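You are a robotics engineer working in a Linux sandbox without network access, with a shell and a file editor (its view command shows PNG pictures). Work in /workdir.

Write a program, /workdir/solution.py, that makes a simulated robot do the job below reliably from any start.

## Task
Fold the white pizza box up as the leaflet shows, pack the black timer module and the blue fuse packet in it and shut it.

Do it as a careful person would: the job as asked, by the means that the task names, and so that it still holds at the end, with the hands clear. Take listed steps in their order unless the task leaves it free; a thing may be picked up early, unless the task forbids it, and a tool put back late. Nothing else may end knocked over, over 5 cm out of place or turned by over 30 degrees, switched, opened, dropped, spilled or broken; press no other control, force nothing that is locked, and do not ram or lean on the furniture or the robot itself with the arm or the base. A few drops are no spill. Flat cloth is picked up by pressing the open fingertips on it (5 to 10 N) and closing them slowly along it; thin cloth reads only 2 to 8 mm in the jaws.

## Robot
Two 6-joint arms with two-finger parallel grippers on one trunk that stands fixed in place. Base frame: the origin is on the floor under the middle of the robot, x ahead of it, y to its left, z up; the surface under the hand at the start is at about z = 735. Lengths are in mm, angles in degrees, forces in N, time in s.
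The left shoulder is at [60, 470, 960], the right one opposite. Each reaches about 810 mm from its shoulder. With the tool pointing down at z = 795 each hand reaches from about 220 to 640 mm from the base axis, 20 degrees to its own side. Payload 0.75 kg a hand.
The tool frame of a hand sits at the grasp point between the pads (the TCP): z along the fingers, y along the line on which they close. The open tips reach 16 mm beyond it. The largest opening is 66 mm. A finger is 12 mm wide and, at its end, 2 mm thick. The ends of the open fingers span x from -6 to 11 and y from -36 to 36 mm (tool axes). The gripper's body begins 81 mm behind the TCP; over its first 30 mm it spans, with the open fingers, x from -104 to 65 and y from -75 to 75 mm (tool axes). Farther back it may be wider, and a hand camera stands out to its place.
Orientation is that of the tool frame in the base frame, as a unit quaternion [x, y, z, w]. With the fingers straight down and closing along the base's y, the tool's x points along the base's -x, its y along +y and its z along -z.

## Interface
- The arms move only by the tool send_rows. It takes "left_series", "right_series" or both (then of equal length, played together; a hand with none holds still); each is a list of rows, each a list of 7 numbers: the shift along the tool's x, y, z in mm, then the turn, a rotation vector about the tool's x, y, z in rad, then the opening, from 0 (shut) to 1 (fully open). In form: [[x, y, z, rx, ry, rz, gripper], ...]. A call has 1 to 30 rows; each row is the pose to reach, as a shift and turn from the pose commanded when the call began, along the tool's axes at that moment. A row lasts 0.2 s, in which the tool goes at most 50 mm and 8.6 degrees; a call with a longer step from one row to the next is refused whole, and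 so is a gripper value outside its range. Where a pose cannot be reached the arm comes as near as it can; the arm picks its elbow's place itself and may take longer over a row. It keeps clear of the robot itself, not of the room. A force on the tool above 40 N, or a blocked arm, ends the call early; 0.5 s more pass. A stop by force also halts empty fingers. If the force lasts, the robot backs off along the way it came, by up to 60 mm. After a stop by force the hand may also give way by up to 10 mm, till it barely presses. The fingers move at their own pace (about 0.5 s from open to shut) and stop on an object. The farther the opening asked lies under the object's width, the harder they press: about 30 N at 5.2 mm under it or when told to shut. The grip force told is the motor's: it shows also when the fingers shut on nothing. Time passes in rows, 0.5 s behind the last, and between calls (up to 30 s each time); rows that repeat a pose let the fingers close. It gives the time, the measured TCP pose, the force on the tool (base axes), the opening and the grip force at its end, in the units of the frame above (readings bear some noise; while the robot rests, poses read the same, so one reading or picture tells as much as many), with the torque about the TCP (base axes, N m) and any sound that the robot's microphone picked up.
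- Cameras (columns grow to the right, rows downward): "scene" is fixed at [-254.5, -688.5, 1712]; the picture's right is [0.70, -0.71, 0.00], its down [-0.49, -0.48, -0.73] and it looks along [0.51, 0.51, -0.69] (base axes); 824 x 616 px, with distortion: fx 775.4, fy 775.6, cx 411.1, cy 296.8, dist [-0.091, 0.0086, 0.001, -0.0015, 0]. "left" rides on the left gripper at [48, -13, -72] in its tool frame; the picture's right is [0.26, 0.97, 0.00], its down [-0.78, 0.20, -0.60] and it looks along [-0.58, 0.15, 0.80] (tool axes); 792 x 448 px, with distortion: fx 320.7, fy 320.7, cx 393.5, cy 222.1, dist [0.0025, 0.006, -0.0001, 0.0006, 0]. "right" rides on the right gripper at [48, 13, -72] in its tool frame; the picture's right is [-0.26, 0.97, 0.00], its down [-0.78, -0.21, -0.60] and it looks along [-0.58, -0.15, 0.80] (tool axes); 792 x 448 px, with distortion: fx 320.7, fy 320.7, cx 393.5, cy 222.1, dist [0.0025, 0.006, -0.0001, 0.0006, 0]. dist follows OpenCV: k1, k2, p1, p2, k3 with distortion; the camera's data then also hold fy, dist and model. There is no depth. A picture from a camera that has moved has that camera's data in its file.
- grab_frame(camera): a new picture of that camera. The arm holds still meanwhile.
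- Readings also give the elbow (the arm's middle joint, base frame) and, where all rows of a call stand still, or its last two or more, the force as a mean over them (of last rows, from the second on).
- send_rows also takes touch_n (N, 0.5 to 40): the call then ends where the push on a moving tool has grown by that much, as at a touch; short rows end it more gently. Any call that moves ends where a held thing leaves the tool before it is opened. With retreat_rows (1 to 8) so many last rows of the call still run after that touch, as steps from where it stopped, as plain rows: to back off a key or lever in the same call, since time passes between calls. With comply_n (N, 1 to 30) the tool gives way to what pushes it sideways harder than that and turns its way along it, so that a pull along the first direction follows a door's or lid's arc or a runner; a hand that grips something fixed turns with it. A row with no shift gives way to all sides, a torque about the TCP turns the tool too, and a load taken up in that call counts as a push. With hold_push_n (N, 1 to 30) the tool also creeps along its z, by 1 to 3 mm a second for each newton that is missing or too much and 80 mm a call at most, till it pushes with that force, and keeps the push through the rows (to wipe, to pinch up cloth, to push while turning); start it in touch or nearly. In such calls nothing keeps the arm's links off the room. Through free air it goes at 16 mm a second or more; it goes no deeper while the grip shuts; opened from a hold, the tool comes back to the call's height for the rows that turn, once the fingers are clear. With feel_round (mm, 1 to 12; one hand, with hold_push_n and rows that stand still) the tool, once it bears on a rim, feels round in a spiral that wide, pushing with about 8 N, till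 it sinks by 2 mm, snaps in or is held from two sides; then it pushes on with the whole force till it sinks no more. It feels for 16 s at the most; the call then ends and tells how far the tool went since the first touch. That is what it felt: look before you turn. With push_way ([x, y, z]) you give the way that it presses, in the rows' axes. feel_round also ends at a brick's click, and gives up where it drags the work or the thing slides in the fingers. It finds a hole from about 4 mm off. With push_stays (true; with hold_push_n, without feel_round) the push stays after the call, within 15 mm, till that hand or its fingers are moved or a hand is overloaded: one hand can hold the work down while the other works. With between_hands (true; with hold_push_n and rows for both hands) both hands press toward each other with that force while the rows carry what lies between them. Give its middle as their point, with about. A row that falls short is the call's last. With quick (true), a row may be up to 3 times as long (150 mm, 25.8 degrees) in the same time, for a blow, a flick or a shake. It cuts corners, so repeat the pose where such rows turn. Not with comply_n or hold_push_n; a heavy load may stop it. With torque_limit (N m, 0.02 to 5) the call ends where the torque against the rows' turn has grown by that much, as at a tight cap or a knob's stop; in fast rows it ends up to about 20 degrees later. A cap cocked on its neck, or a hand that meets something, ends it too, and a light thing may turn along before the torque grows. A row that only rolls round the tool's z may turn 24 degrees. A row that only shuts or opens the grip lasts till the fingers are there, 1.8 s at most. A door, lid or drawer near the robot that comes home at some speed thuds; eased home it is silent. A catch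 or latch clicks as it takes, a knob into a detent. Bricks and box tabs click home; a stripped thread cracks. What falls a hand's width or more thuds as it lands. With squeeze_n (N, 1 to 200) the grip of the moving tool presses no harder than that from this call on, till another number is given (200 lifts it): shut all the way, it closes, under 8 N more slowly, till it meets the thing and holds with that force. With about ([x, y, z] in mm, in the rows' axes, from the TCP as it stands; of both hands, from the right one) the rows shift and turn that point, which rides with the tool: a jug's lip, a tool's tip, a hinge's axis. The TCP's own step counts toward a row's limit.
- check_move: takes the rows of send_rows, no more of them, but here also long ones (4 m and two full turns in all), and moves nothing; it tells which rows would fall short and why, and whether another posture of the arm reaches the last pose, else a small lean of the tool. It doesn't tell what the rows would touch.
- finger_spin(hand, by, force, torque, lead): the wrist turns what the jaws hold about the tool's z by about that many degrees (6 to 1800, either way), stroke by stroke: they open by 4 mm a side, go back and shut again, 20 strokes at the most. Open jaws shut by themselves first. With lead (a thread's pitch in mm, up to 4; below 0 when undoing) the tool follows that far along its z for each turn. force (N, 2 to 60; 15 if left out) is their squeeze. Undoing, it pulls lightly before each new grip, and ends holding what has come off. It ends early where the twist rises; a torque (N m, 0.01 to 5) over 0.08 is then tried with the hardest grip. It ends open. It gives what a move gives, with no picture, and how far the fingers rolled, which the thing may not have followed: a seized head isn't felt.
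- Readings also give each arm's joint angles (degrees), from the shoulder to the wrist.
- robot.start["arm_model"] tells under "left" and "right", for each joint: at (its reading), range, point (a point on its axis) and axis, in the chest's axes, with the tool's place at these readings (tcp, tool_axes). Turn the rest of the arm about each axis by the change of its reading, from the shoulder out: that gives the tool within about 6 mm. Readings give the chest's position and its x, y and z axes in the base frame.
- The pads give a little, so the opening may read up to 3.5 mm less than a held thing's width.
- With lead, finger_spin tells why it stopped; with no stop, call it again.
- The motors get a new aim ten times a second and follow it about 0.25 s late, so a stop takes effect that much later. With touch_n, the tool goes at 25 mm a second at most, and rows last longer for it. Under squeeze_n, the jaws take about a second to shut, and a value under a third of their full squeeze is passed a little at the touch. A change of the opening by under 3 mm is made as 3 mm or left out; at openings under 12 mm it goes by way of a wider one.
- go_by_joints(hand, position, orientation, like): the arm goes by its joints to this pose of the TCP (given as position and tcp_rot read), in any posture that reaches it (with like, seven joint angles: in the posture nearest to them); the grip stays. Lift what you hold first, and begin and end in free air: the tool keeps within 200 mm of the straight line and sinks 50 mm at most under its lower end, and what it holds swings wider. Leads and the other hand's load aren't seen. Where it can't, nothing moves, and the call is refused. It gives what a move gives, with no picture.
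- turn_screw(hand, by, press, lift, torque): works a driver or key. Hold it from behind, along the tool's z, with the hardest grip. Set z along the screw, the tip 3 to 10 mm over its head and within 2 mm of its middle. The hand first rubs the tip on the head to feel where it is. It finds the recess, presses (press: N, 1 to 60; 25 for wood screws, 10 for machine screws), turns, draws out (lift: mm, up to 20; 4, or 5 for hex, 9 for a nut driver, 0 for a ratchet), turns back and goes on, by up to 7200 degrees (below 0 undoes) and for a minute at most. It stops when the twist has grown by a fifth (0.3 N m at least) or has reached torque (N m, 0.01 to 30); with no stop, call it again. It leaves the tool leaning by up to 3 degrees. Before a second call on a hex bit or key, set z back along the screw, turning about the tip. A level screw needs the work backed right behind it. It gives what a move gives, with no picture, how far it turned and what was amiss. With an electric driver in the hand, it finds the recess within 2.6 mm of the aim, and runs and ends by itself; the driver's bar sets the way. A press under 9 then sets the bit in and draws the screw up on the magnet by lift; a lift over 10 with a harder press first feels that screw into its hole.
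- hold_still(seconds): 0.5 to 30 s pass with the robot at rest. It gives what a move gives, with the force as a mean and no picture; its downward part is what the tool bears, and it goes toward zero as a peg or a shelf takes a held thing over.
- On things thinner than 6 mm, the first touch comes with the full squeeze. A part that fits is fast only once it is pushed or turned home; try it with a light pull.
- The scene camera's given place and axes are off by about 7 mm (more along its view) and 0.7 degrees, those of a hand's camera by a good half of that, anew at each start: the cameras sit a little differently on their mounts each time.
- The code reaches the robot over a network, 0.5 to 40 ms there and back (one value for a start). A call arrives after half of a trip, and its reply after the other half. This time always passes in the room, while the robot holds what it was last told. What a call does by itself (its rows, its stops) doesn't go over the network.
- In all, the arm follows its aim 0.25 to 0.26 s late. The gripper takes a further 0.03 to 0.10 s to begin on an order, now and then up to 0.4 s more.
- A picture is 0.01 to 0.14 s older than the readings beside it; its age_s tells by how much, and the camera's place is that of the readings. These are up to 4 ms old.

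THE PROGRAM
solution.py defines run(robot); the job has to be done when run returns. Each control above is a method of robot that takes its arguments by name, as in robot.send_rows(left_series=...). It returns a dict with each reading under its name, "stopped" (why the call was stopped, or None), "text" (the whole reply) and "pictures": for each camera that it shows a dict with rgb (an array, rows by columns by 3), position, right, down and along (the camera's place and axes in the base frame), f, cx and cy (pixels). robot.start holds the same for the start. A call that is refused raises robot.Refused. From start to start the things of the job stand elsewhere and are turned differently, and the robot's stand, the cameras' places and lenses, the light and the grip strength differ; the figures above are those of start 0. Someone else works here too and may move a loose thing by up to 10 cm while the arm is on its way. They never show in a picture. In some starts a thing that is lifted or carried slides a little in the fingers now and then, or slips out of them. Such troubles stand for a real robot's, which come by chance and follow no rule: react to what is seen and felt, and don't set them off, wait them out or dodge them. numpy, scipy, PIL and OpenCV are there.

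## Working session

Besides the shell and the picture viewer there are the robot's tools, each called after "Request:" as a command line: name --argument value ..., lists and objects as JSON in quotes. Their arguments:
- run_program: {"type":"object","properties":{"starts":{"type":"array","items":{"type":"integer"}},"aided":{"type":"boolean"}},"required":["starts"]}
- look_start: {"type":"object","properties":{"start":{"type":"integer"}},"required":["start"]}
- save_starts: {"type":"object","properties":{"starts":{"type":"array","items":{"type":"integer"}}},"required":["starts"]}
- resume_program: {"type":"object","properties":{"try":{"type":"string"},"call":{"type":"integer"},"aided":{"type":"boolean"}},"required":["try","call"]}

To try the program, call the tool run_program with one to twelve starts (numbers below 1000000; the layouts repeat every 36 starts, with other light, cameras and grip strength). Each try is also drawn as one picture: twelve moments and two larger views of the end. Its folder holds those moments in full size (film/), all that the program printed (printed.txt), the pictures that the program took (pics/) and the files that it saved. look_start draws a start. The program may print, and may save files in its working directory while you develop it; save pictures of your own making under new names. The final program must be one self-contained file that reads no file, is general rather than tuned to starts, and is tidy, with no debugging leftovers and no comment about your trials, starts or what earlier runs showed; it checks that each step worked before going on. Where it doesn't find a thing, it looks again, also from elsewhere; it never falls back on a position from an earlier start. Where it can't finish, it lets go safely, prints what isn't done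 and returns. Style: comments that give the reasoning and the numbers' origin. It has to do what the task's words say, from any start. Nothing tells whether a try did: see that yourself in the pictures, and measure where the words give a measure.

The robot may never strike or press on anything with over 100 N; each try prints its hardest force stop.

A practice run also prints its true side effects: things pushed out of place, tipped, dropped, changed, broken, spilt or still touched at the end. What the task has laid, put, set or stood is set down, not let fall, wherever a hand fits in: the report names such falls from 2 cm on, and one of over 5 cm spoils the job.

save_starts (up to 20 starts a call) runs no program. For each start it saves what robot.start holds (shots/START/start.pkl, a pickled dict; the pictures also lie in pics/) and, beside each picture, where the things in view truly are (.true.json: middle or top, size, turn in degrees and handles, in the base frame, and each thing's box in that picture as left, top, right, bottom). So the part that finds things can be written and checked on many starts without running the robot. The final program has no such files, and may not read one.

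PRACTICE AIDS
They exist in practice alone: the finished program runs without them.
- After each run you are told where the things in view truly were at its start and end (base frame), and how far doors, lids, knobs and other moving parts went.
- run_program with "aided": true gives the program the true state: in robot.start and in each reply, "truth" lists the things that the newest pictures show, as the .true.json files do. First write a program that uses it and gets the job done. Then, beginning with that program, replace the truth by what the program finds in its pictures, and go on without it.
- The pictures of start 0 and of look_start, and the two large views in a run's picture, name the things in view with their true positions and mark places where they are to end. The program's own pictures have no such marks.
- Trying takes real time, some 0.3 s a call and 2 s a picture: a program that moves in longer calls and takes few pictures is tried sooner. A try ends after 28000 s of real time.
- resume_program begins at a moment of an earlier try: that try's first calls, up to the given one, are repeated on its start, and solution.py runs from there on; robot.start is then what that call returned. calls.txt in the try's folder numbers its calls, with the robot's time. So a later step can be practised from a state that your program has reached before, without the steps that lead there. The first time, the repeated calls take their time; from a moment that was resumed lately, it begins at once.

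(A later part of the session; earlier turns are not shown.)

```bash
cd /workdir && sed -n 1,400p src/g_steps.py
```

```text
# ---------------------------------------------------------------- the steps
# A crease that was folded to some angle and held there for about 10 s springs back to
# 0.68 times that angle less 12 degrees. All folds overshoot by that rule.
SKEWS = {(sign, skew): abs(skew) / 5 for sign in (1, -1) for skew in (0, -15, 15, -30, 30)}
PINCHES = {(s, sign, lean): abs(lean) / 6 for s, sign, lean in product((1, -1), (1, -1), (0, 15, -15, 30, -30))}
NOTHING = np.zeros((0, 4))
RAISED = 7.    # degrees at which a fingertip fits under a panel's free edge


def scoop(edge, d, slope, tilt, sign, skew, under):
    """The outer finger of the open hand on the lower corner of a free edge that points along d,
    its tip `under` mm past that corner but 2 mm off the table."""
    down = -d * sind(tilt + 5) - Z * cosd(tilt + 5)
    corner = edge - (Z * cosd(slope) - d * sind(slope)) * CARD / 2
    depth = np.clip((corner[2] - TABLE - 2 - abs(skew) / 12) / -down[2], 0, under)
    return Pose(corner + down * depth, leaning(-d, tilt, sign * d) @ Ry(skew), finger(sign), OPEN)


def wall_pinch(box, v, s, sign, lean):
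    """The shut fingers 19 mm down a side wall, leaning along it."""
    point, R = box.on('side+' if s > 0 else 'side-', 115 * s, v)
    n = R[:, 2]
    return Pose(point, frame(n * n[2] - Z, n * sign) @ Ry(lean * sign))


class Step:
    """One hand works on the card while the other holds the box down with a fingertip.

    A step tells whether it is `done`, which creases it changes and to what (`result`), the `ways`
    to do it, the working hand's `pose` at each stage, and the `spots` on which to hold.
    """
    push, ways, name, tried, tries = 14., SKEWS, '', (), 0

    def __str__(self):
        return f'{type(self).__name__.lower()} {self.name}'.strip()

    def bent(self, box, a):
        return box.but({self.name: a})

    def moving_card(self, box):
        return np.vstack([self.bent(box, a).standing() for a in self.stages(box)])

    def work(self, box):
        return Strokes(self.ways, lambda *way: [self.pose(box, a, *way) for a in self.stages(box)], box.standing())

    def holds(self, box):
        return Strokes(fingertip_ways(self.spots), lambda spot, *way: [fingertip(box.at(*spot, CARD), *way)],
                       self.moving_card(box), presses=True)

    def team(self, box):
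        box = box.but(place=(0, 0, 0))
        return Team(self.work(box), self.holds(box))

    def plan(self, eyes):
        """Score, hand, way and helping ways where the box lies now. Ways that were tried before count for less."""
        team = self.team(eyes.box)
        for strokes in (team.work, *team.helps):
            strokes.cost += [2 * self.tried.count(way) for way in strokes.ways]
        return team.choose(eyes.room, eyes.box.place)

    def perform(self, eyes, hand, way, helps):
        self.eyes, self.bot, self.way, self.helps = eyes, eyes.bot, way, helps
        self.tried += (way, *helps)
        self.arm = getattr(self.bot, hand)
        self.helper = self.bot.other(self.arm)
        self.run()

    @property
    def box(self):
        return self.eyes.box

    def at(self, a, **details):
        return self.pose(self.box, a, *self.way, **details)

    def hold_pose(self):
        spot, *way = self.helps[0]
        return self.box.placed(fingertip(Box().at(*spot, CARD), *way))

    def engage(self, hover):
        """Bring both hands over the box, make sure that it is still there, and hold it down."""
        self.bot.travel({self.arm: hover, self.helper: self.hold_pose().slack(Z * 22)}, self.eyes.headroom())
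        self.eyes.glance(self.helper, strict=True)
        hold = self.hold_pose()
        Path(self.helper).to(hold.slack(Z * 6), 2).to(hold.but(load=-Z * self.push), 4).play()
        self.eyes.glance(self.arm, self.loose())

    def loose(self):
        """The creases that holding the box down may change."""
        return ()

    def line_up(self, pose, rows=None):
        Path(self.arm).to(pose, rows).play()
        self.arm.settle()
        if self.arm.short() > 8:
            raise Trouble('something is in the way of the fingers')

    def leave(self, path):
        """Play the working hand's way out. The other lets go at its end, or first if it is in the way."""
        late = Path(self.helper).wait(len(path) - 2).relax().by(Z * 60)
        if self.bot.keep_apart([path, late]):
            path.play(late)
        else:
            self.release()
            path.play()

    def release(self):
        """The holding hand backs off along its fingers, or straight up if the other hand is in that way."""
        back, up = (Path(self.helper).relax().by(way) for way in (-70 * self.helper.goal.R[:, 2], 60 * Z))
        (back if self.bot.keep_apart([back]) else up).play()


class Lift(Step):
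    """Give a side its first bend: hold it flat and lift the blank by the opposite edge.

    A flat edge leaves no gap for a finger, so that one is lifted by friction, pushing 7 N against it.
    """
    top = 48.

    def __init__(self, name, far):
        self.name, self.far, self.result = name, far, {name: 14.}
        _, (u, v), (s, _), _ = PANELS[name]
        self.spots = [(u + 19 * s, v + shift) for shift in (0, -12, 12)]

    def done(self, box):
        return box.angle[self.name] >= RAISED

    def stages(self, box):
        return 0, self.top / 2, self.top

    def work(self, box):
        flat = bool(box.angle[self.far] < RAISED)
        self.ways = {(flat, sign, skew): cost for (sign, skew), cost in SKEWS.items() if not (flat and skew)}
        return super().work(box)

    def moving_card(self, box):
        hinge, d, _ = box.crease(self.name)
        card = hinge + (box.but({self.name: 0}).points() - hinge) @ rmat(np.cross(Z, d) * self.top).T
        return np.insert(card[card[:, 2] > TABLE + 8], 3, 3., axis=1)

    def pose(self, box, a, flat, sign, skew):
        hinge, (far_hinge, d, depth) = box.crease(self.name)[0], box.crease(self.far)
        # The lifted side gives way by about a fifth of the angle.
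        r, slope = d * cosd(a) + Z * sind(a), 1.2 * a + box.angle[self.far]
        edge = hinge + r * norm(far_hinge - hinge) + (d * cosd(slope) + Z * sind(slope)) * depth
        if flat:
            return scoop(edge, d, slope, 8 + .3 * a, sign, 0, 0).but(load=.3 * Z - 7 * r)
        return scoop(edge, d, slope, 26, sign, skew, 12 + a / 6)

    def loose(self):
        return self.name, self.far

    def run(self):
        arm, flat, d = self.arm, self.way[0], self.box.crease(self.far)[1]
        self.engage(self.at(0).slack(d * (6 if flat else 18) + Z * 40))
        start = self.at(0)
        self.line_up(start.slack(d * 5 + Z * 10 if flat else d * 16 + Z))
        if flat:
            Path(arm).to(start.but(d * 4, load=-1.5 * Z), 3).wait(1).to(start.but(load=start.load - Z), 4).play()
            for a in (.2, .6, 1.2):    # it slips unless the fingertip leaves the table slowly
                Path(arm).through([self.at(a)]).play()
        path = Path(arm) if flat else Path(arm).to(start, 3)
        path.through(map(self.at, (2, 3, 4.5, 6, 8, *steps(8, self.top, 2.5)))).play()
        path = Path(arm).through(self.at(a).but(load=self.at(a).load * np.interp(a, [15, 30], [0, .5]))
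                                 for a in steps(self.top, 13, 5))
        self.leave(path.by(d * 22).by(Z * 30).wait(1))


class Fold(Step):
    """Get a finger under a raised panel and fold it over to `top`, from where it springs back."""

    def __init__(self, name, spots, top, least, rest):
        self.name, self.spots, self.top, self.least, self.result = name, spots, top, least, {name: rest}

    def done(self, box):
        return box.angle[self.name] >= self.least

    def stages(self, box):
        return box.angle[self.name], 60, 90, (90 + self.top) / 2, self.top

    def pose(self, box, a, sign, skew):
        hinge, d, depth = box.crease(self.name)
        r, n = d * cosd(a) + Z * sind(a), Z * cosd(a) - d * sind(a)
        pose = scoop(hinge + r * depth, d, a, np.interp(a, [20, 90, 172], [26, 6, 28]), sign, skew, 11)
        # Past upright the fingertip itself bears on the panel's outer face.
        point = hinge + r * (depth - 11) - n * CARD / 2 if a > 85 else pose.point
        return pose.but(point=point, load=n * np.interp(a - box.angle[self.name], [0, 20, 160], [0, 2, 4]))

    def loose(self):
        return [NAMES[i] for i in family(NAMES.index(self.name))[:-1]]

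    def run(self):
        d = self.box.crease(self.name)[1]
        self.engage(self.at(self.box.angle[self.name]).slack(d * 20 + Z * 30))
        start = self.box.angle[self.name]
        self.line_up(self.at(start).slack(d * 16 + Z))
        Path(self.arm).to(self.at(start), 3).through(map(self.at, steps(start, self.top, 7))).play()
        self.bot.hold(10)
        self.leave(Path(self.arm).through(self.at(a).slack() for a in steps(self.top, .6 * self.top - 8, 10)).by(Z * 55))


class Ear(Step):
    """Pinch an ear from above and roll the wrist. Pushed from outside, it would only tilt its side wall."""
    push = 9.
    ways = {(sign, lean, direction): lean / 4 for sign in (1, -1) for lean in (0, 15, 28)
            for direction in range(0, 360 if lean else 1, 45)}

    def __init__(self, end, tag):
        self.end, self.name, self.side, self.s = end, f'{end} ear{tag}', 'side' + tag, int(tag + '1')
        # A front ear must stay short of square, or the inner wall lands on it. A back ear that stays
        # short hangs over the back wall and locks it.
        self.e, self.top, self.least = (-1, 146., 80) if end == 'front' else (1, 153., 85)
        self.result = {self.name: self.least + 6.}

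    def done(self, box):
        return box.angle[self.name] >= self.least or box.angle[self.end] > 30

    def holds(self, box):
        far = (130, 180) if self.end == 'front' else (-100, -135) if box.angle['front'] < 30 else (-15, 175)
        self.spots = [(u, v) for v in far for u in (0, -50 * self.s)]
        return super().holds(box)

    def stages(self, box):
        return np.linspace(box.angle[self.name], self.top, 6)

    def pose(self, box, a, sign, lean, direction, width=0., wall=76.):
        """The side wall leans out to `wall` meanwhile, which lifts the ear's corner off the floor."""
        side = np.interp(a - box.angle[self.name], [0, 40], [box.angle[self.side], wall if box.angle['front'] < 30 else 89])
        point, R = box.but({self.name: a, self.side: side}).on(self.name, 115 * self.s, 93 * self.e)
        z, n = box.R @ Rz(direction) @ X * np.tan(np.radians(lean)) - self.s * R[:, 0], R[:, 2]
        return Pose(point, frame(z - n * (n @ z), n * sign), TIP, width)

    def run(self):
        self.engage(self.at(self.box.angle[self.name], width=26).slack(Z * 35))
        start = self.box.angle[self.name]
        self.line_up(self.at(start, width=26), 4)
        self.arm.pinch(self.at(start), 200)
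        Path(self.arm).through(map(self.at, steps(start, self.top, 7))).play()
        self.bot.hold(8)
        path = Path(self.arm).through(self.at(a, wall=wall) for a, wall in np.linspace((self.top, 76), (.58 * self.top, 84), 9))
        path.to(self.at(.58 * self.top, wall=92), 2).wait(2).to(self.at(.58 * self.top, wall=86), 1)
        self.leave(path.by(0, 3, width=20).by(Z * 55))


class Tip(Step):
    """Give a panel its first bend: hold it flat and tip the box up by one of its side walls."""
    top = 42.

    def __init__(self, name, spot, along=25):
        self.name, self.spots, self.along, self.result = name, [spot], along, {name: 16.}
        self.ways = {way: cost for way, cost in PINCHES.items() if way[0] * spot[0] <= 0}

    def done(self, box):
        return box.angle[self.name] >= (12 if self.name == 'front' else 9)    # two fingers go under the front wall

    def stages(self, box):
        return np.linspace(0, self.top, 6)

    def turn(self, box, a):
        """The box tips about the crease or, for a wing, about the edge of the base 6 mm beyond it."""
        hinge, d, _ = box.crease(self.name)
        return hinge + 6 * box.U * (d @ box.U), rmat(np.cross(Z, d) * a)

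    def moving_card(self, box):
        (hinge, T), card = self.turn(box, self.top), box.but({self.name: 0}).standing()
        return np.vstack([card, np.insert(hinge + (card[:, :3] - hinge) @ T.T, 3, 3., axis=1)])

    def pose(self, box, a, *way, width=0.):
        pinch, (hinge, T) = wall_pinch(box, self.along, *way), self.turn(box, a)
        return Pose(hinge + T @ (pinch.point - hinge), T @ pinch.R, TIP, width)

    def loose(self):
        return [NAMES[i] for i in family(NAMES.index(self.name))[:-1]]

    def run(self):
        arm, back = self.arm, -self.at(0).R[:, 2]
        self.engage(self.at(0, width=30).slack(back * 35))
        self.line_up(self.at(0, width=30), 4)
        arm.pinch(self.at(0), 6)    # softly, so that the hand does not twist the wall
        Path(arm).through(self.at(a).but(load=2 * Z) for a in steps(0, self.top, 4)).play(laden=True)
        self.bot.hold(3)
        Path(arm).through(map(self.at, steps(self.top, .45 * self.top, 5))).play()
        self.release()    # held any longer, the panel would be bent flat again
        Path(arm).through(map(self.at, steps(.45 * self.top, 0, 5))).by(0, 3, width=28).by(back * 45).play(squeeze_n=200)


class Roll(Step):
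    """Raise the front wall, curl the inner wall over the ears and push its tabs into the slots.

    The inner finger leads the inner wall; the outer one comes to back the front wall. The stage
    `a` is the sum of the three creases' angles.
    """
    push, name, result = 16., 'front', ROLLED
    spots = [(u, v) for v in (30, 38) for u in (0, 20, -20)]
    ways = {(u, *way): cost for u in (20, -20) for way, cost in SKEWS.items()}

    def done(self, box):
        return box.rolled

    def start(self, box):
        return box.total(*ROLLED)

    def stages(self, box):
        return [max(a, self.start(box)) for a in (0, 60, 90, 120, 160, 190, 210, 230, 270)]

    def bent(self, box, a):
        front = min(box.angle['front'] + a - self.start(box), 90)
        top = min(box.angle['top'] + (a - front - box.angle['top'] - box.angle['inner']) * .6, 80)
        return box.but({'front': front, 'top': top, 'inner': a - front - top})

    def pose(self, box, a, u, sign, skew):
        V, start, bent = box.V, self.start(box), self.bent(box, a)
        point, R = bent.on('inner', u, -111.3 - np.interp(a, [190, 235], [31, 37]), -1)
        if a < 76:
            # The outer finger lies 10 mm lower than the inner one and has to stay off the table.
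            point = bent.on('inner', u, -152.3, -1)[0]
            point += np.clip(point[2] - TABLE - 12.5, 0, 11) * (V * sind(14) - Z * cosd(14))
        tilt = np.interp(a, [90, 180, 200, 225, 250], [35, 20, 8, -2, -3])
        width = np.interp(a, [45, 90, 150, 180], [14, 66, 66, 46]) if a < 190 else (box.local(point)[1] + 64) / cosd(tilt)
        load = R[:, 2] * min(np.interp(a, [85, 100], [2.5, 6]), (a - start) / 10) + V * np.interp(a, [190, 250], [0, 6])
        return Pose(point, leaning(V, tilt, sign * V) @ Ry(skew), finger(sign, width + 3 * (a < 150)), width, load)

    def ridge(self, box, u, tilt, sign, skew):
        """The shut fingers on an end of the wall's top, leaning in along it."""
        way = -np.sign(u) * box.U
        return Pose(box.at(u, -55.5, 49), leaning(way, tilt, sign * way) @ Ry(skew))

    def team(self, box):
        box = box.but(place=(0, 0, 0))
        ways = {(u, tilt, sign, skew): abs(tilt - 25) / 5 + abs(skew) / 5
                for u, tilt, sign, skew in product((-72, 72), (25, 35), (1, -1), (0, 10, -10))}
        team = Team(self.work(box), self.holds(box), Strokes(ways, lambda *way: [self.ridge(box, *way)], box.standing()))
        team.gaps[1] = team.work.gaps_to(team.helps[1], slice(-1, None))    # it comes only at the end
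        return team

    def loose(self):
        return tuple(self.result)

    def run(self):
        arm, helper, V = self.arm, self.helper, self.box.V
        self.engage(self.at(self.start(self.box)).slack(Z * 30 - V * 20))
        start = self.start(self.box)
        self.line_up(self.at(start).slack(Z * 12 * (start > 90) - V * 16))
        Path(arm).to(self.at(start), 3).through(map(self.at, steps(start, 270, 6))).play()
        Path(arm).through([self.at(270).but(width=0.)]).wait(5).play()
        for _ in range(3):
            if arm.width > 12:
                self.bot.hold(2)
        Path(arm).wait(2).play(squeeze_n=16)
        # The tabs click in only if the wall is pressed down while the pinching fingers slide down it.
        ridge = self.ridge(self.box, *self.helps[1])
        back, side = -ridge.R[:, 2], self.box.U * np.sign(self.helps[1][0])
        Path(helper).relax().by(Z * 70).over(ridge.slack(side * 20 + V * 90 + Z * 40), 80).to(ridge.slack(back * 30)).to(ridge.slack(Z * 6)).play()
        helper.settle()
        self.bot.heard, pinch = '', Pose(arm.point(), arm.goal.R)
        Path(helper).to(ridge.but(load=-Z * 20), 5).wait(1).play()
        for force in (8, 14, 20, 26):
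            Path(arm).to(pinch.but(load=-Z * force), 2).wait(3).play()
            if self.bot.heard.count('click') >= 2:
                break
        Path(arm).to(Pose(arm.point(), pinch.R), 3).by(0, 3, width=40).wait(1).play(squeeze_n=200)
        Path(helper).relax().by(back * 40).play()
        Path(arm).by(Z * 60).play()


class Raise(Step):
    """Swing the back wall and the lid up, leading them by the flap's outer face.

    The fingertip sticks to the card and would buckle the lid if it crept toward the crease, so
    it runs on a spiral that widens by 2.5 mm.
    """
    name, top, result = 'back', 100., {'back': 45., 'lid': 4.}
    spots = [(u, v) for v in (0, 15) for u in (0, -30, 30)]

    def done(self, box):
        return box.total('back', 'lid') >= 33

    def stages(self, box):
        return np.linspace(box.angle['back'], self.top, 6)

    def bent(self, box, a):
        return box.but({'back': min(a, 90), 'lid': box.angle['lid'] + max(a - 90, 0)})

    def pose(self, box, a, sign, skew):
        raised = self.bent(box, a)
        _, along, n = raised.on('lid', 0, 0)[1].T
        point = raised.on('flap', 0, 225.7, -1)[0] + along * np.interp(a, [0, 90], [1, 3.5])
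        R = leaning(-box.V, np.interp(a, [0, 30, 70], [38, 30, 18]), sign * box.V) @ Ry(skew)
        return Pose(point, R, finger(sign), OPEN, n * np.interp(a - box.angle['back'], [0, 15], [0, 1.8]))

    def run(self):
        V = self.box.V
        self.engage(self.at(self.box.angle['back']).slack(V * 22 + Z * 55))
        start = self.box.angle['back']
        self.line_up(self.at(start).slack(V * 16))
        Path(self.arm).to(self.at(start), 3).through(map(self.at, steps(start, self.top, 4))).play()
        self.bot.hold(8)
        self.leave(Path(self.arm).through(self.at(a).slack() for a in steps(self.top, 36, 8)).by(V * 12).by(Z * 70))
```

```bash
cd /workdir && sed -n 401,700p src/g_steps.py
```

```text
class Pack(Step):
    """The right hand takes one of the goods across its width and sets it down in its half of the box.

    The places leave 12 mm or more to where the wings and the flap come down.
    """
    result, packed, alarmed, LEANS = {}, False, False, (0, 15, -15, 28, -28)

    def __init__(self, good, u):
        self.good, self.name, self.u = good, good.name, u

    def done(self, box):
        return self.packed

    def grip(self, foot, yaw, lean, width=0.):
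        return Pose(foot + 4 * Z, Rz(yaw) @ frame(-Z, Y) @ Ry(lean), TIP, width)

    def team(self, box):
        box = box.but(place=(0, 0, 0))
        ways = {(yaw, lean): abs(lean) / 4 for yaw, lean in product(range(0, 360, 90), self.LEANS)}
        return Team(Strokes(ways, lambda *way: [self.grip(box.at(self.u, 9, CARD), *way)], box.standing()), hands=('right',))

    def stroke(self, count, first, last, lean):
        """From where the good lies to its place, no higher than it must be to pass what stands in its way."""
        foot, spot, card = self.good.foot, self.box.at(self.u, 9, CARD), self.box.standing()
        poses = []
        for t in np.linspace(0, 1, count):
            point = foot + (spot - foot) * t
            away = np.maximum(norm(card[:, :2] - point[:2], axis=1) - 52, 0)
            point[2] = max(TABLE + 36, (card[:, 2] + 11 - away).max())
            poses.append(self.grip(point, first + (last - first) * t, lean))
        return [self.grip(foot, first, lean), *poses, self.grip(spot, last, lean)]

    def reach(self):
        """Hover over the good till its own camera shows it right under the fingers. Returns the way to carry it."""
        arm, good, eyes = self.arm, self.good, self.eyes
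        for _ in range(3):
            square = (self.box.place[2] - good.yaw + 45) % 90 - 45
            ways = {(first, first + square + turn, lean): abs(lean) / 4 + abs(square + turn) / 60 for first, turn, lean
                    in product((good.yaw, good.yaw + 180), range(-180, 181, 90), self.LEANS)}
            team = Team(Strokes(ways, lambda *way: self.stroke(6, *way), self.box.standing()), hands=('right',))
            score, _, (first, last, lean), _ = team.choose(eyes.room, (0, 0, 0))
            if score < -15:
                break
            foot, yaw, grip = good.foot, good.yaw, self.grip(good.foot, first, lean, OPEN)
            self.bot.travel({arm: grip.slack(-80 * grip.R[:, 2])}, eyes.headroom())
            if not good.find(eyes.view('right'), foot, self.box):
                self.search()
            turned = (good.yaw - yaw + 90) % 180 - 90
            if norm(good.foot - foot) < 12 and abs(turned) < 12:
                return first + turned, last, lean
        raise Trouble(f'the {self.name} could not be reached')

    def search(self):
        known = [] if self.good.foot is None else [self.good.foot]
        board = [] if self.eyes.room.board is None else [self.eyes.room.board]
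        table = [(self.eyes.room.line[1] + x, y) for y in (-290, -130, -400) for x in (120, 260)]
        self.eyes.search(self.good, [*known, *board, self.box.at(0, 0), *table])
        u, v, h = self.box.local(self.good.corners()).T
        # It has to lie in its own half, clear of where the wings and the flap come down.
        self.packed = (np.abs(u * np.sign(self.u) - 37) < 45).all() and -35 < v.min() and v.max() < 58 and h.max() < 10

    def holding(self):
        return abs(self.arm.width + 1.5 - self.good.size[1]) < 5    # the pads give by up to 3.5 mm

    def check_grip(self):
        if not self.holding():
            raise Trouble(f'the {self.name} is not in the fingers')

    def set_down(self, pose):
        self.line_up(pose.slack(8 * Z), 5)
        self.line_up(pose, 3)
        Path(self.arm).by(0, 4, width=self.good.size[1] + 11).wait(1).by(-70 * pose.R[:, 2]).play()

    def drag_clear(self, grip):
        """If a wall leaves no room for a finger, drag the good 30 mm off it by its top."""
        half = self.good.size[1] / 2
        x, y, z = ((self.box.points() - grip.point) @ grip.R).T
        y = y[(np.abs(x) < 14) & (np.abs(y) < half + 17) & (np.abs(z + 32) < 28)]
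        if len(y):
            way, top = -np.sign(y.mean()) * grip.R[:, 1], grip.but((self.good.size[2] - 4) * Z, load=-5 * Z)
            path = Path(self.arm).to(top.slack(20 * Z), 4).wait(2).to(top.slack(5 * Z), 2).to(top, 3)
            path.to(top.but(way * (half + 30 - np.abs(y).min()), load=3 * way - 5 * Z), 8).relax().by(50 * Z).play()
            raise Trouble(f'the {self.name} lay against a wall')

    def carry(self, way):
        arm, good = self.arm, self.good
        grip, *carry, _ = self.stroke(int(norm(self.box.local(good.foot)) / 16) + 4, *way)
        self.drag_clear(grip)
        ready, foot = grip.but(width=good.size[1] + 18), good.foot    # no wider, since it may lie near a wall
        self.line_up(ready.but(-22 * grip.R[:, 2]))
        # It may have been moved while the hand came down. As with the box, a second alarm in a row is ignored.
        there = good.find(self.eyes.view('right'), foot, self.box, .5) and norm(good.foot - foot) < 10
        self.alarmed = not there and not self.alarmed
        if self.alarmed:
            raise Trouble(f'the {self.name} is no longer where it was')
        self.line_up(ready, 3)
        Path(arm).through([grip]).wait(5).play(squeeze_n=good.squeeze)
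        self.check_grip()
        try:
            Path(arm).to(carry[0], 4).through(carry).play(laden=True)
            self.check_grip()
            self.eyes.glance(arm, strict=True)
            self.set_down(self.stroke(2, *way)[-1])
        except Trouble:
            self.bot.hold(1.5)    # time for empty fingers to shut
            if self.holding():    # then it goes back where it lay
                nearest = int(np.argmin([norm(pose.point[:2] - arm.point()[:2]) for pose in carry]))
                Path(arm).to(carry[nearest], 5).through(carry[nearest::-1]).play()
                self.set_down(grip)
            raise
        finally:
            good.foot = arm.point()

    def run(self):
        self.eyes.aside(self.helper)
        self.search()
        if not self.packed:    # it may have slipped into its place on an earlier try
            self.carry(self.reach())
            self.search()


class Shut(Step):
    """Lead the lid over, tuck the flap in behind the front wall and press the lid home.

    The stage `a` is the sum of the back wall's and the lid's angles. From 150 on the hand forks
    the box's back corner: one finger lies on the lid, the other backs the back wall.
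    """
    name, result = 'lid', SHUT

    def done(self, box):
        return box.shut and self.start(box) >= 174

    def start(self, box):
        return box.total('back', 'lid')

    def bent(self, box, a):
        lid = max(min(box.angle['lid'], 50), a - 90)
        return box.but({'back': a - lid, 'lid': lid})

    def pose(self, box, a, sign, skew):
        V, bent = box.V, self.bent(box, a)
        point, R = bent.on('lid', 0, 104.7 + np.interp(a, [80, 140, 146, 149], [100, 104, 54, 43.5]), -1)
        if a < 81:    # so far the lid overhangs, and the finger's side bears on its end
            point = bent.on('lid', 0, 217.7, -1)[0] - np.interp(a, [45, 81], [16, 13]) * (V * sind(9) + Z * cosd(9))
        # The second finger comes down 5 mm behind the corner, and only then closes in on the wall.
        width, tilt = np.interp(a, [149, 150], [60, 54]), np.interp(a, [100, 135, 146, 149, 165, 181], [30, 22, 22, 40, 33, 31])
        force = min(np.interp(a, [90, 140, 149], [2, 2.8, 4.5]), (a - self.start(box)) / 20)
        load = unit(R[:, 2] - Z * np.interp(a, [100, 140], [0, 1])) * force
        return Pose(point, leaning(-V, tilt, sign * V) @ Ry(skew), finger(-sign, width + 2), width, load)

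    def tucker(self, box, v, h, sign, skew):
        return Pose(box.at(0, v, h), leaning(box.V, 45, sign * box.V) @ Ry(skew))

    def team(self, box):
        box = box.but(place=(0, 0, 0))
        lead = Strokes(SKEWS, lambda *way: [self.pose(box, a, *way) for a in (self.start(box), 135, 146, 150, 156, 166)], NOTHING)
        spots = (-57, WALL), (-57, WALL), (-57, WALL), (-92, 100), (-47, 68), (-51, 50)
        return Team(lead, Strokes(SKEWS, lambda *way: [self.tucker(box, *spot, *way) for spot in spots], NOTHING))

    def hold_pose(self):
        return self.tucker(self.box, -57, WALL + .5, *self.helps[0])

    def on_flap(self, a, fold):
        """The tucking fingertip 24 mm down the flap, whose crease takes 0.09 N for each degree beyond its rest."""
        point, R = self.bent(self.box, a).but({'flap': fold}).on('flap', 0, 241.7, -1)
        return self.hold_pose().but(point=point, load=R[:, 2] * .09 * max(fold - 52, 0))

    def steer(self, goals, within, rounds):
        """Bring soft arms to their goals against the card, adding 0.35 N for each mm that they are short."""
        for _ in range(rounds):
            self.bot.play([Path(arm).to(goal.but(load=goal.load + self.extra[arm]), 2) for arm, goal in goals.items()])
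            short = {arm: goal.point - arm.point(goal.at) for arm, goal in goals.items()}
            for arm in goals:
                short[arm] -= self.box.U * (self.box.U @ short[arm])
                self.extra[arm] = np.clip(self.extra[arm] + .35 * short[arm], -5, 5)
            if max(map(norm, short.values())) < within:
                break
        return max(map(norm, short.values()))

    def tuck(self):
        """The flap's edge passes the front wall from 98 degrees on, while the lid is 19 degrees open or more.
        The fingertip sticks to the card, so its track sets both the flap's and the lid's angle."""
        arm, helper, V = self.arm, self.helper, self.box.V
        self.extra = {arm: np.zeros(3), helper: np.zeros(3)}
        Path(helper).relax().by(Z * 7, 2).wait(1).by(Z * 40 - V * 38).to(self.on_flap(150, 15).slack(Z * 6 - V * 10)).play()
        self.steer({arm: self.at(150), helper: self.on_flap(150, 15)}, 1.5, 4)
        for a, fold in (*np.linspace((150, 40), (155, 104), 6), (159, 103), (163, 102), (166, 101)):
            tip, lid = self.on_flap(a, fold), self.at(a)
            lid = lid.but(load=lid.load - V * (V @ tip.load))
            # A fingertip that has to push much harder than reckoned is too near the crease or on the flap's edge.
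            if self.steer({arm: lid, helper: tip}, 2.5, 4 if fold > 100 else 2) > 6 or self.extra[helper] @ V > 4.9:
                raise Trouble('the flap did not go in')
        Path(helper).relax().by(Z * 5 - V * 25).play(Path(arm).to(self.at(168), 2))

    def run(self):
        arm, V = self.arm, self.box.V
        start = self.start(self.box)
        # A lid that has sprung back half way is seen only to about 10 degrees.
        self.engage(self.at(start).slack(V * (45 if 70 < start < 160 else 22) + Z * 20))
        start = self.start(self.box)
        Path(arm).to(self.at(start), 4).play()
        if not self.box.shut:
            Path(arm).through(map(self.at, (*steps(start, 140, 4), *steps(140, 146, 1), *steps(146, 150, .7)))).play()
            self.tuck()
        path = Path(arm).through(self.at(a).but(load=-7 * Z) for a in (170, 174, 178, 181))
        path.to(path.end.but(load=-16 * Z), 4).play()
        self.bot.hold(10)
        self.leave(Path(arm).relax().by(Z * 8 + V * 4, 3).by(Z * 45 + V * 12, 5))


class Move:
    """One straight stroke that shifts and turns the box by `move`, and how well the arms could do it."""

    def __init__(self, room, box, move):
        self.move = move
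        boxes = [self.along(box, t) for t in np.linspace(0, 1, 7)]
        lying = lying_room(room, box, box.place + np.outer([0, *self.parts()], move))
        score, self.hand, way, helps = self.team(boxes).choose(room, (0, 0, 0))
        self.score, self.ways = min(score, lying.min() - min(lying[0] - 8, 7)), (way, *helps)

    def along(self, box, t):
        return box.but(place=box.place + self.move * t)

    def parts(self):
        """Fractions of the stroke, one for each row, 8 mm apart."""
        return steps(0, 1, 8 / (norm(self.move * SLIDE_MM) + 16))


class Slide(Move):
    """Drag the flat blank with a fingertip of each hand; card grips the pads better than the mat.

    A panel rubs on the mat at its corners, so the fingertips steer well only near corners far apart.
    One of them may slip, so a stroke is kept too short to shove anything far.
    """
    longest = 100.
    SPOTS = {(s * u, v): name + tag * (name == 'side') for s, tag in ((-1, '-'), (1, '+')) for name, u, v in (
        ('flap', 58, 236), ('lid', 72, 200), ('back', 76, 83), ('side', 113, 0), ('front', 76, -85), ('inner', 70, -135))}

    def team(self, boxes):
        spots = [spot for spot, name in self.SPOTS.items() if all(boxes[0].angle[NAMES[i]] < 5 for i in family(NAMES.index(name)))]
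        strokes = []
        for directions in ((-80, -45, -10), (10, 45, 80)):
            ways = {way: abs(way[2] - 27) / 8 for way in fingertip_ways(spots, directions, (10, 20, 32), (0,))}
            strokes.append(Strokes(ways, lambda spot, *way: [fingertip(b.at(*spot, CARD), *way) for b in boxes[::3]], NOTHING, True))
        team = Team(*strokes, hands=('left',))
        team.gaps[0] = np.minimum(team.gaps[0], (cdist(*(s.point[:, 0] for s in strokes)) - 140) / 8)
        return team

    def perform(self, eyes):
        bot = eyes.bot

        def tips(t):
            return [fingertip(self.along(eyes.box, t).at(*spot, CARD), *way) for spot, *way in self.ways]
        bot.travel({arm: tip.slack(Z * 25) for arm, tip in zip(bot.arms, tips(0))}, eyes.headroom())
        eyes.glance(bot.left, strict=True)
        # The finger that goes farther does the work, while pressing with the other mostly adds friction.
        lengths = np.array([norm(b.point - a.point) for a, b in zip(tips(0), tips(1))])
        pushes = 5 + 12 * lengths / lengths.max()
        bot.play([Path(arm).to(tip.slack(Z * 6), 2).to(tip.but(load=-Z * push), 4) for arm, tip, push in zip(bot.arms, tips(0), pushes)])
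        paths, start = [Path(arm) for arm in bot.arms], np.array([arm.point(arm.goal.at) for arm in bot.arms])
        for t in self.parts():
            for path, tip, push in zip(paths, tips(t), pushes):
                along = tip.point - path.end.point
                path.append(tip.but(load=(.4 * along / max(norm(along), 2) - Z) * push))    # friction on the mat
        bot.play(paths)
        end = np.array([arm.point(arm.goal.at) for arm in bot.arms])
        bot.play([Path(arm).to(arm.goal.but(point=np.append(point[:2], TABLE + CARD), load=-Z * 5), 1).relax().by(Z * 40)
                  for arm, point in zip(bot.arms, end)])
        # The box has gone as the fingertips have, unless they slipped.
        turn = wrap(np.subtract(*(atand(*(line[0] - line[1])[1::-1]) for line in (end, start))))
        origin = end.mean(0) + Rz(turn) @ (eyes.box.at(0, 0) - start.mean(0))
        eyes.box = eyes.box.but(place=(*origin[:2], wrap(eyes.box.place[2] + turn)))


class Draw(Move):
    """Draw the box along by a side wall, lifted by 2 mm so that only its own weight rubs on the mat."""
    longest = np.inf

    def team(self, boxes):
        ways = {way: cost for way, cost in PINCHES.items() if boxes[0].angle['side+' if way[0] > 0 else 'side-'] > 65}
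        strokes = Strokes(ways, lambda *way: [wall_pinch(box, 0, *way) for box in boxes], NOTHING)
        strokes.clear = Strokes(ways, lambda *way: [wall_pinch(boxes[0], 0, *way)], boxes[0].standing()).clear
        return Team(strokes)

    def perform(self, eyes):
        bot, arm = eyes.bot, getattr(eyes.bot, self.hand)

        def pinch(t):
            return wall_pinch(self.along(eyes.box, t), 0, *self.ways[0])
        bot.travel({arm: pinch(0).slack(-40 * pinch(0).R[:, 2], width=30), bot.other(arm): parked(bot.other(arm))}, eyes.headroom())
        eyes.glance(arm, strict=True)
        Path(arm).to(pinch(0).but(width=30), 4).play()
        arm.settle()
        arm.pinch(pinch(0), 16)
        try:
            Path(arm).by(2 * Z, 2).through(pinch(t).but(2 * Z) for t in self.parts()).to(pinch(1), 2).play(laden=True)
        finally:
            eyes.box = self.along(eyes.box, min(self.parts(), key=lambda t: norm(pinch(t).p - arm.tool()[0]) + norm(rvec(pinch(t).R.T @ arm.tool()[1]))))
        Path(arm).by(0, 3, width=28).by(-45 * arm.goal.R[:, 2]).play(squeeze_n=200)
```

```bash
cd /workdir && grep -n "across" src/*.py | head -20; grep -n "\bj\b" src/*.py | head; diff <(cat src/[a-y]_*.py src/z_debug.py exp.py) solution.py && echo same
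```

```text
src/a_math.py:6:Lengths are in mm, angles in degrees, forces in N. The box's own axes are u (across), v (from the
src/b_arm.py:255:        """Up to `height`, across by the joints, and down. The wrist turns at the end of the way that is
src/d_vision.py:69:    """The edges that a view should show of a box, and how the picture answers across each of them.
src/d_vision.py:94:        across = unit(along[:, ::-1] * [1, -1])
src/d_vision.py:95:        across *= np.sign(((view.project(self.points + out[good]) - self.pixel) * across).sum(1))[:, None]
src/d_vision.py:96:        # Pixels that an edge moves across itself for each mm that its point moves along x, y and z.
src/d_vision.py:97:        self.gain = np.column_stack([((view.project(self.points + d) - self.pixel) * across).sum(1) for d in (X, Y, Z)])
src/d_vision.py:98:        self.across, self.offsets = across, np.arange(-reach, reach + .1, .5)
src/d_vision.py:99:        line = self.pixel[:, None] + across[:, None] * self.offsets[:, None]
src/d_vision.py:100:        half = np.where(step, 1.1, cut[good] * scale[good] * CARD / 2 + 1.3)[:, None, None] * across[:, None]
src/g_steps.py:403:    """The right hand takes one of the goods across its width and sets it down in its half of the box.
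src/c_box.py:46:CARRIES = np.array([[j in family(i) for i in range(len(NAMES))] for j in range(len(NAMES))])
src/d_vision.py:43:        joined = [j for j in range(len(NAMES)) if i == PARENT[j] or j == PARENT[i]] if ring not in SLOTS else []
src/d_vision.py:47:                crease = max((max(i, j) for j in joined if covers(NAMES[j], point + out)), default=-1)
src/d_vision.py:249:        names = {NAMES[j] for i in np.flatnonzero((expected >= 6) & (confirmed < .5 * expected)) for j in family(i)[:-1]}
src/e_room.py:135:            i, j = np.add(corner[::-1], np.array(self.pattern.shape) // 2)
src/e_room.py:136:            found.append((score, *(near + cells[i, j]), TABLE + floor, yaw))
src/e_room.py:225:        i, j = np.unravel_index(np.argsort(-worth, axis=None)[rank * 200], worth.shape)
src/e_room.py:226:        return {arm: self.posts[arm][k] for arm, k in zip(self.bot.arms, (firsts[i], j))}
same
```

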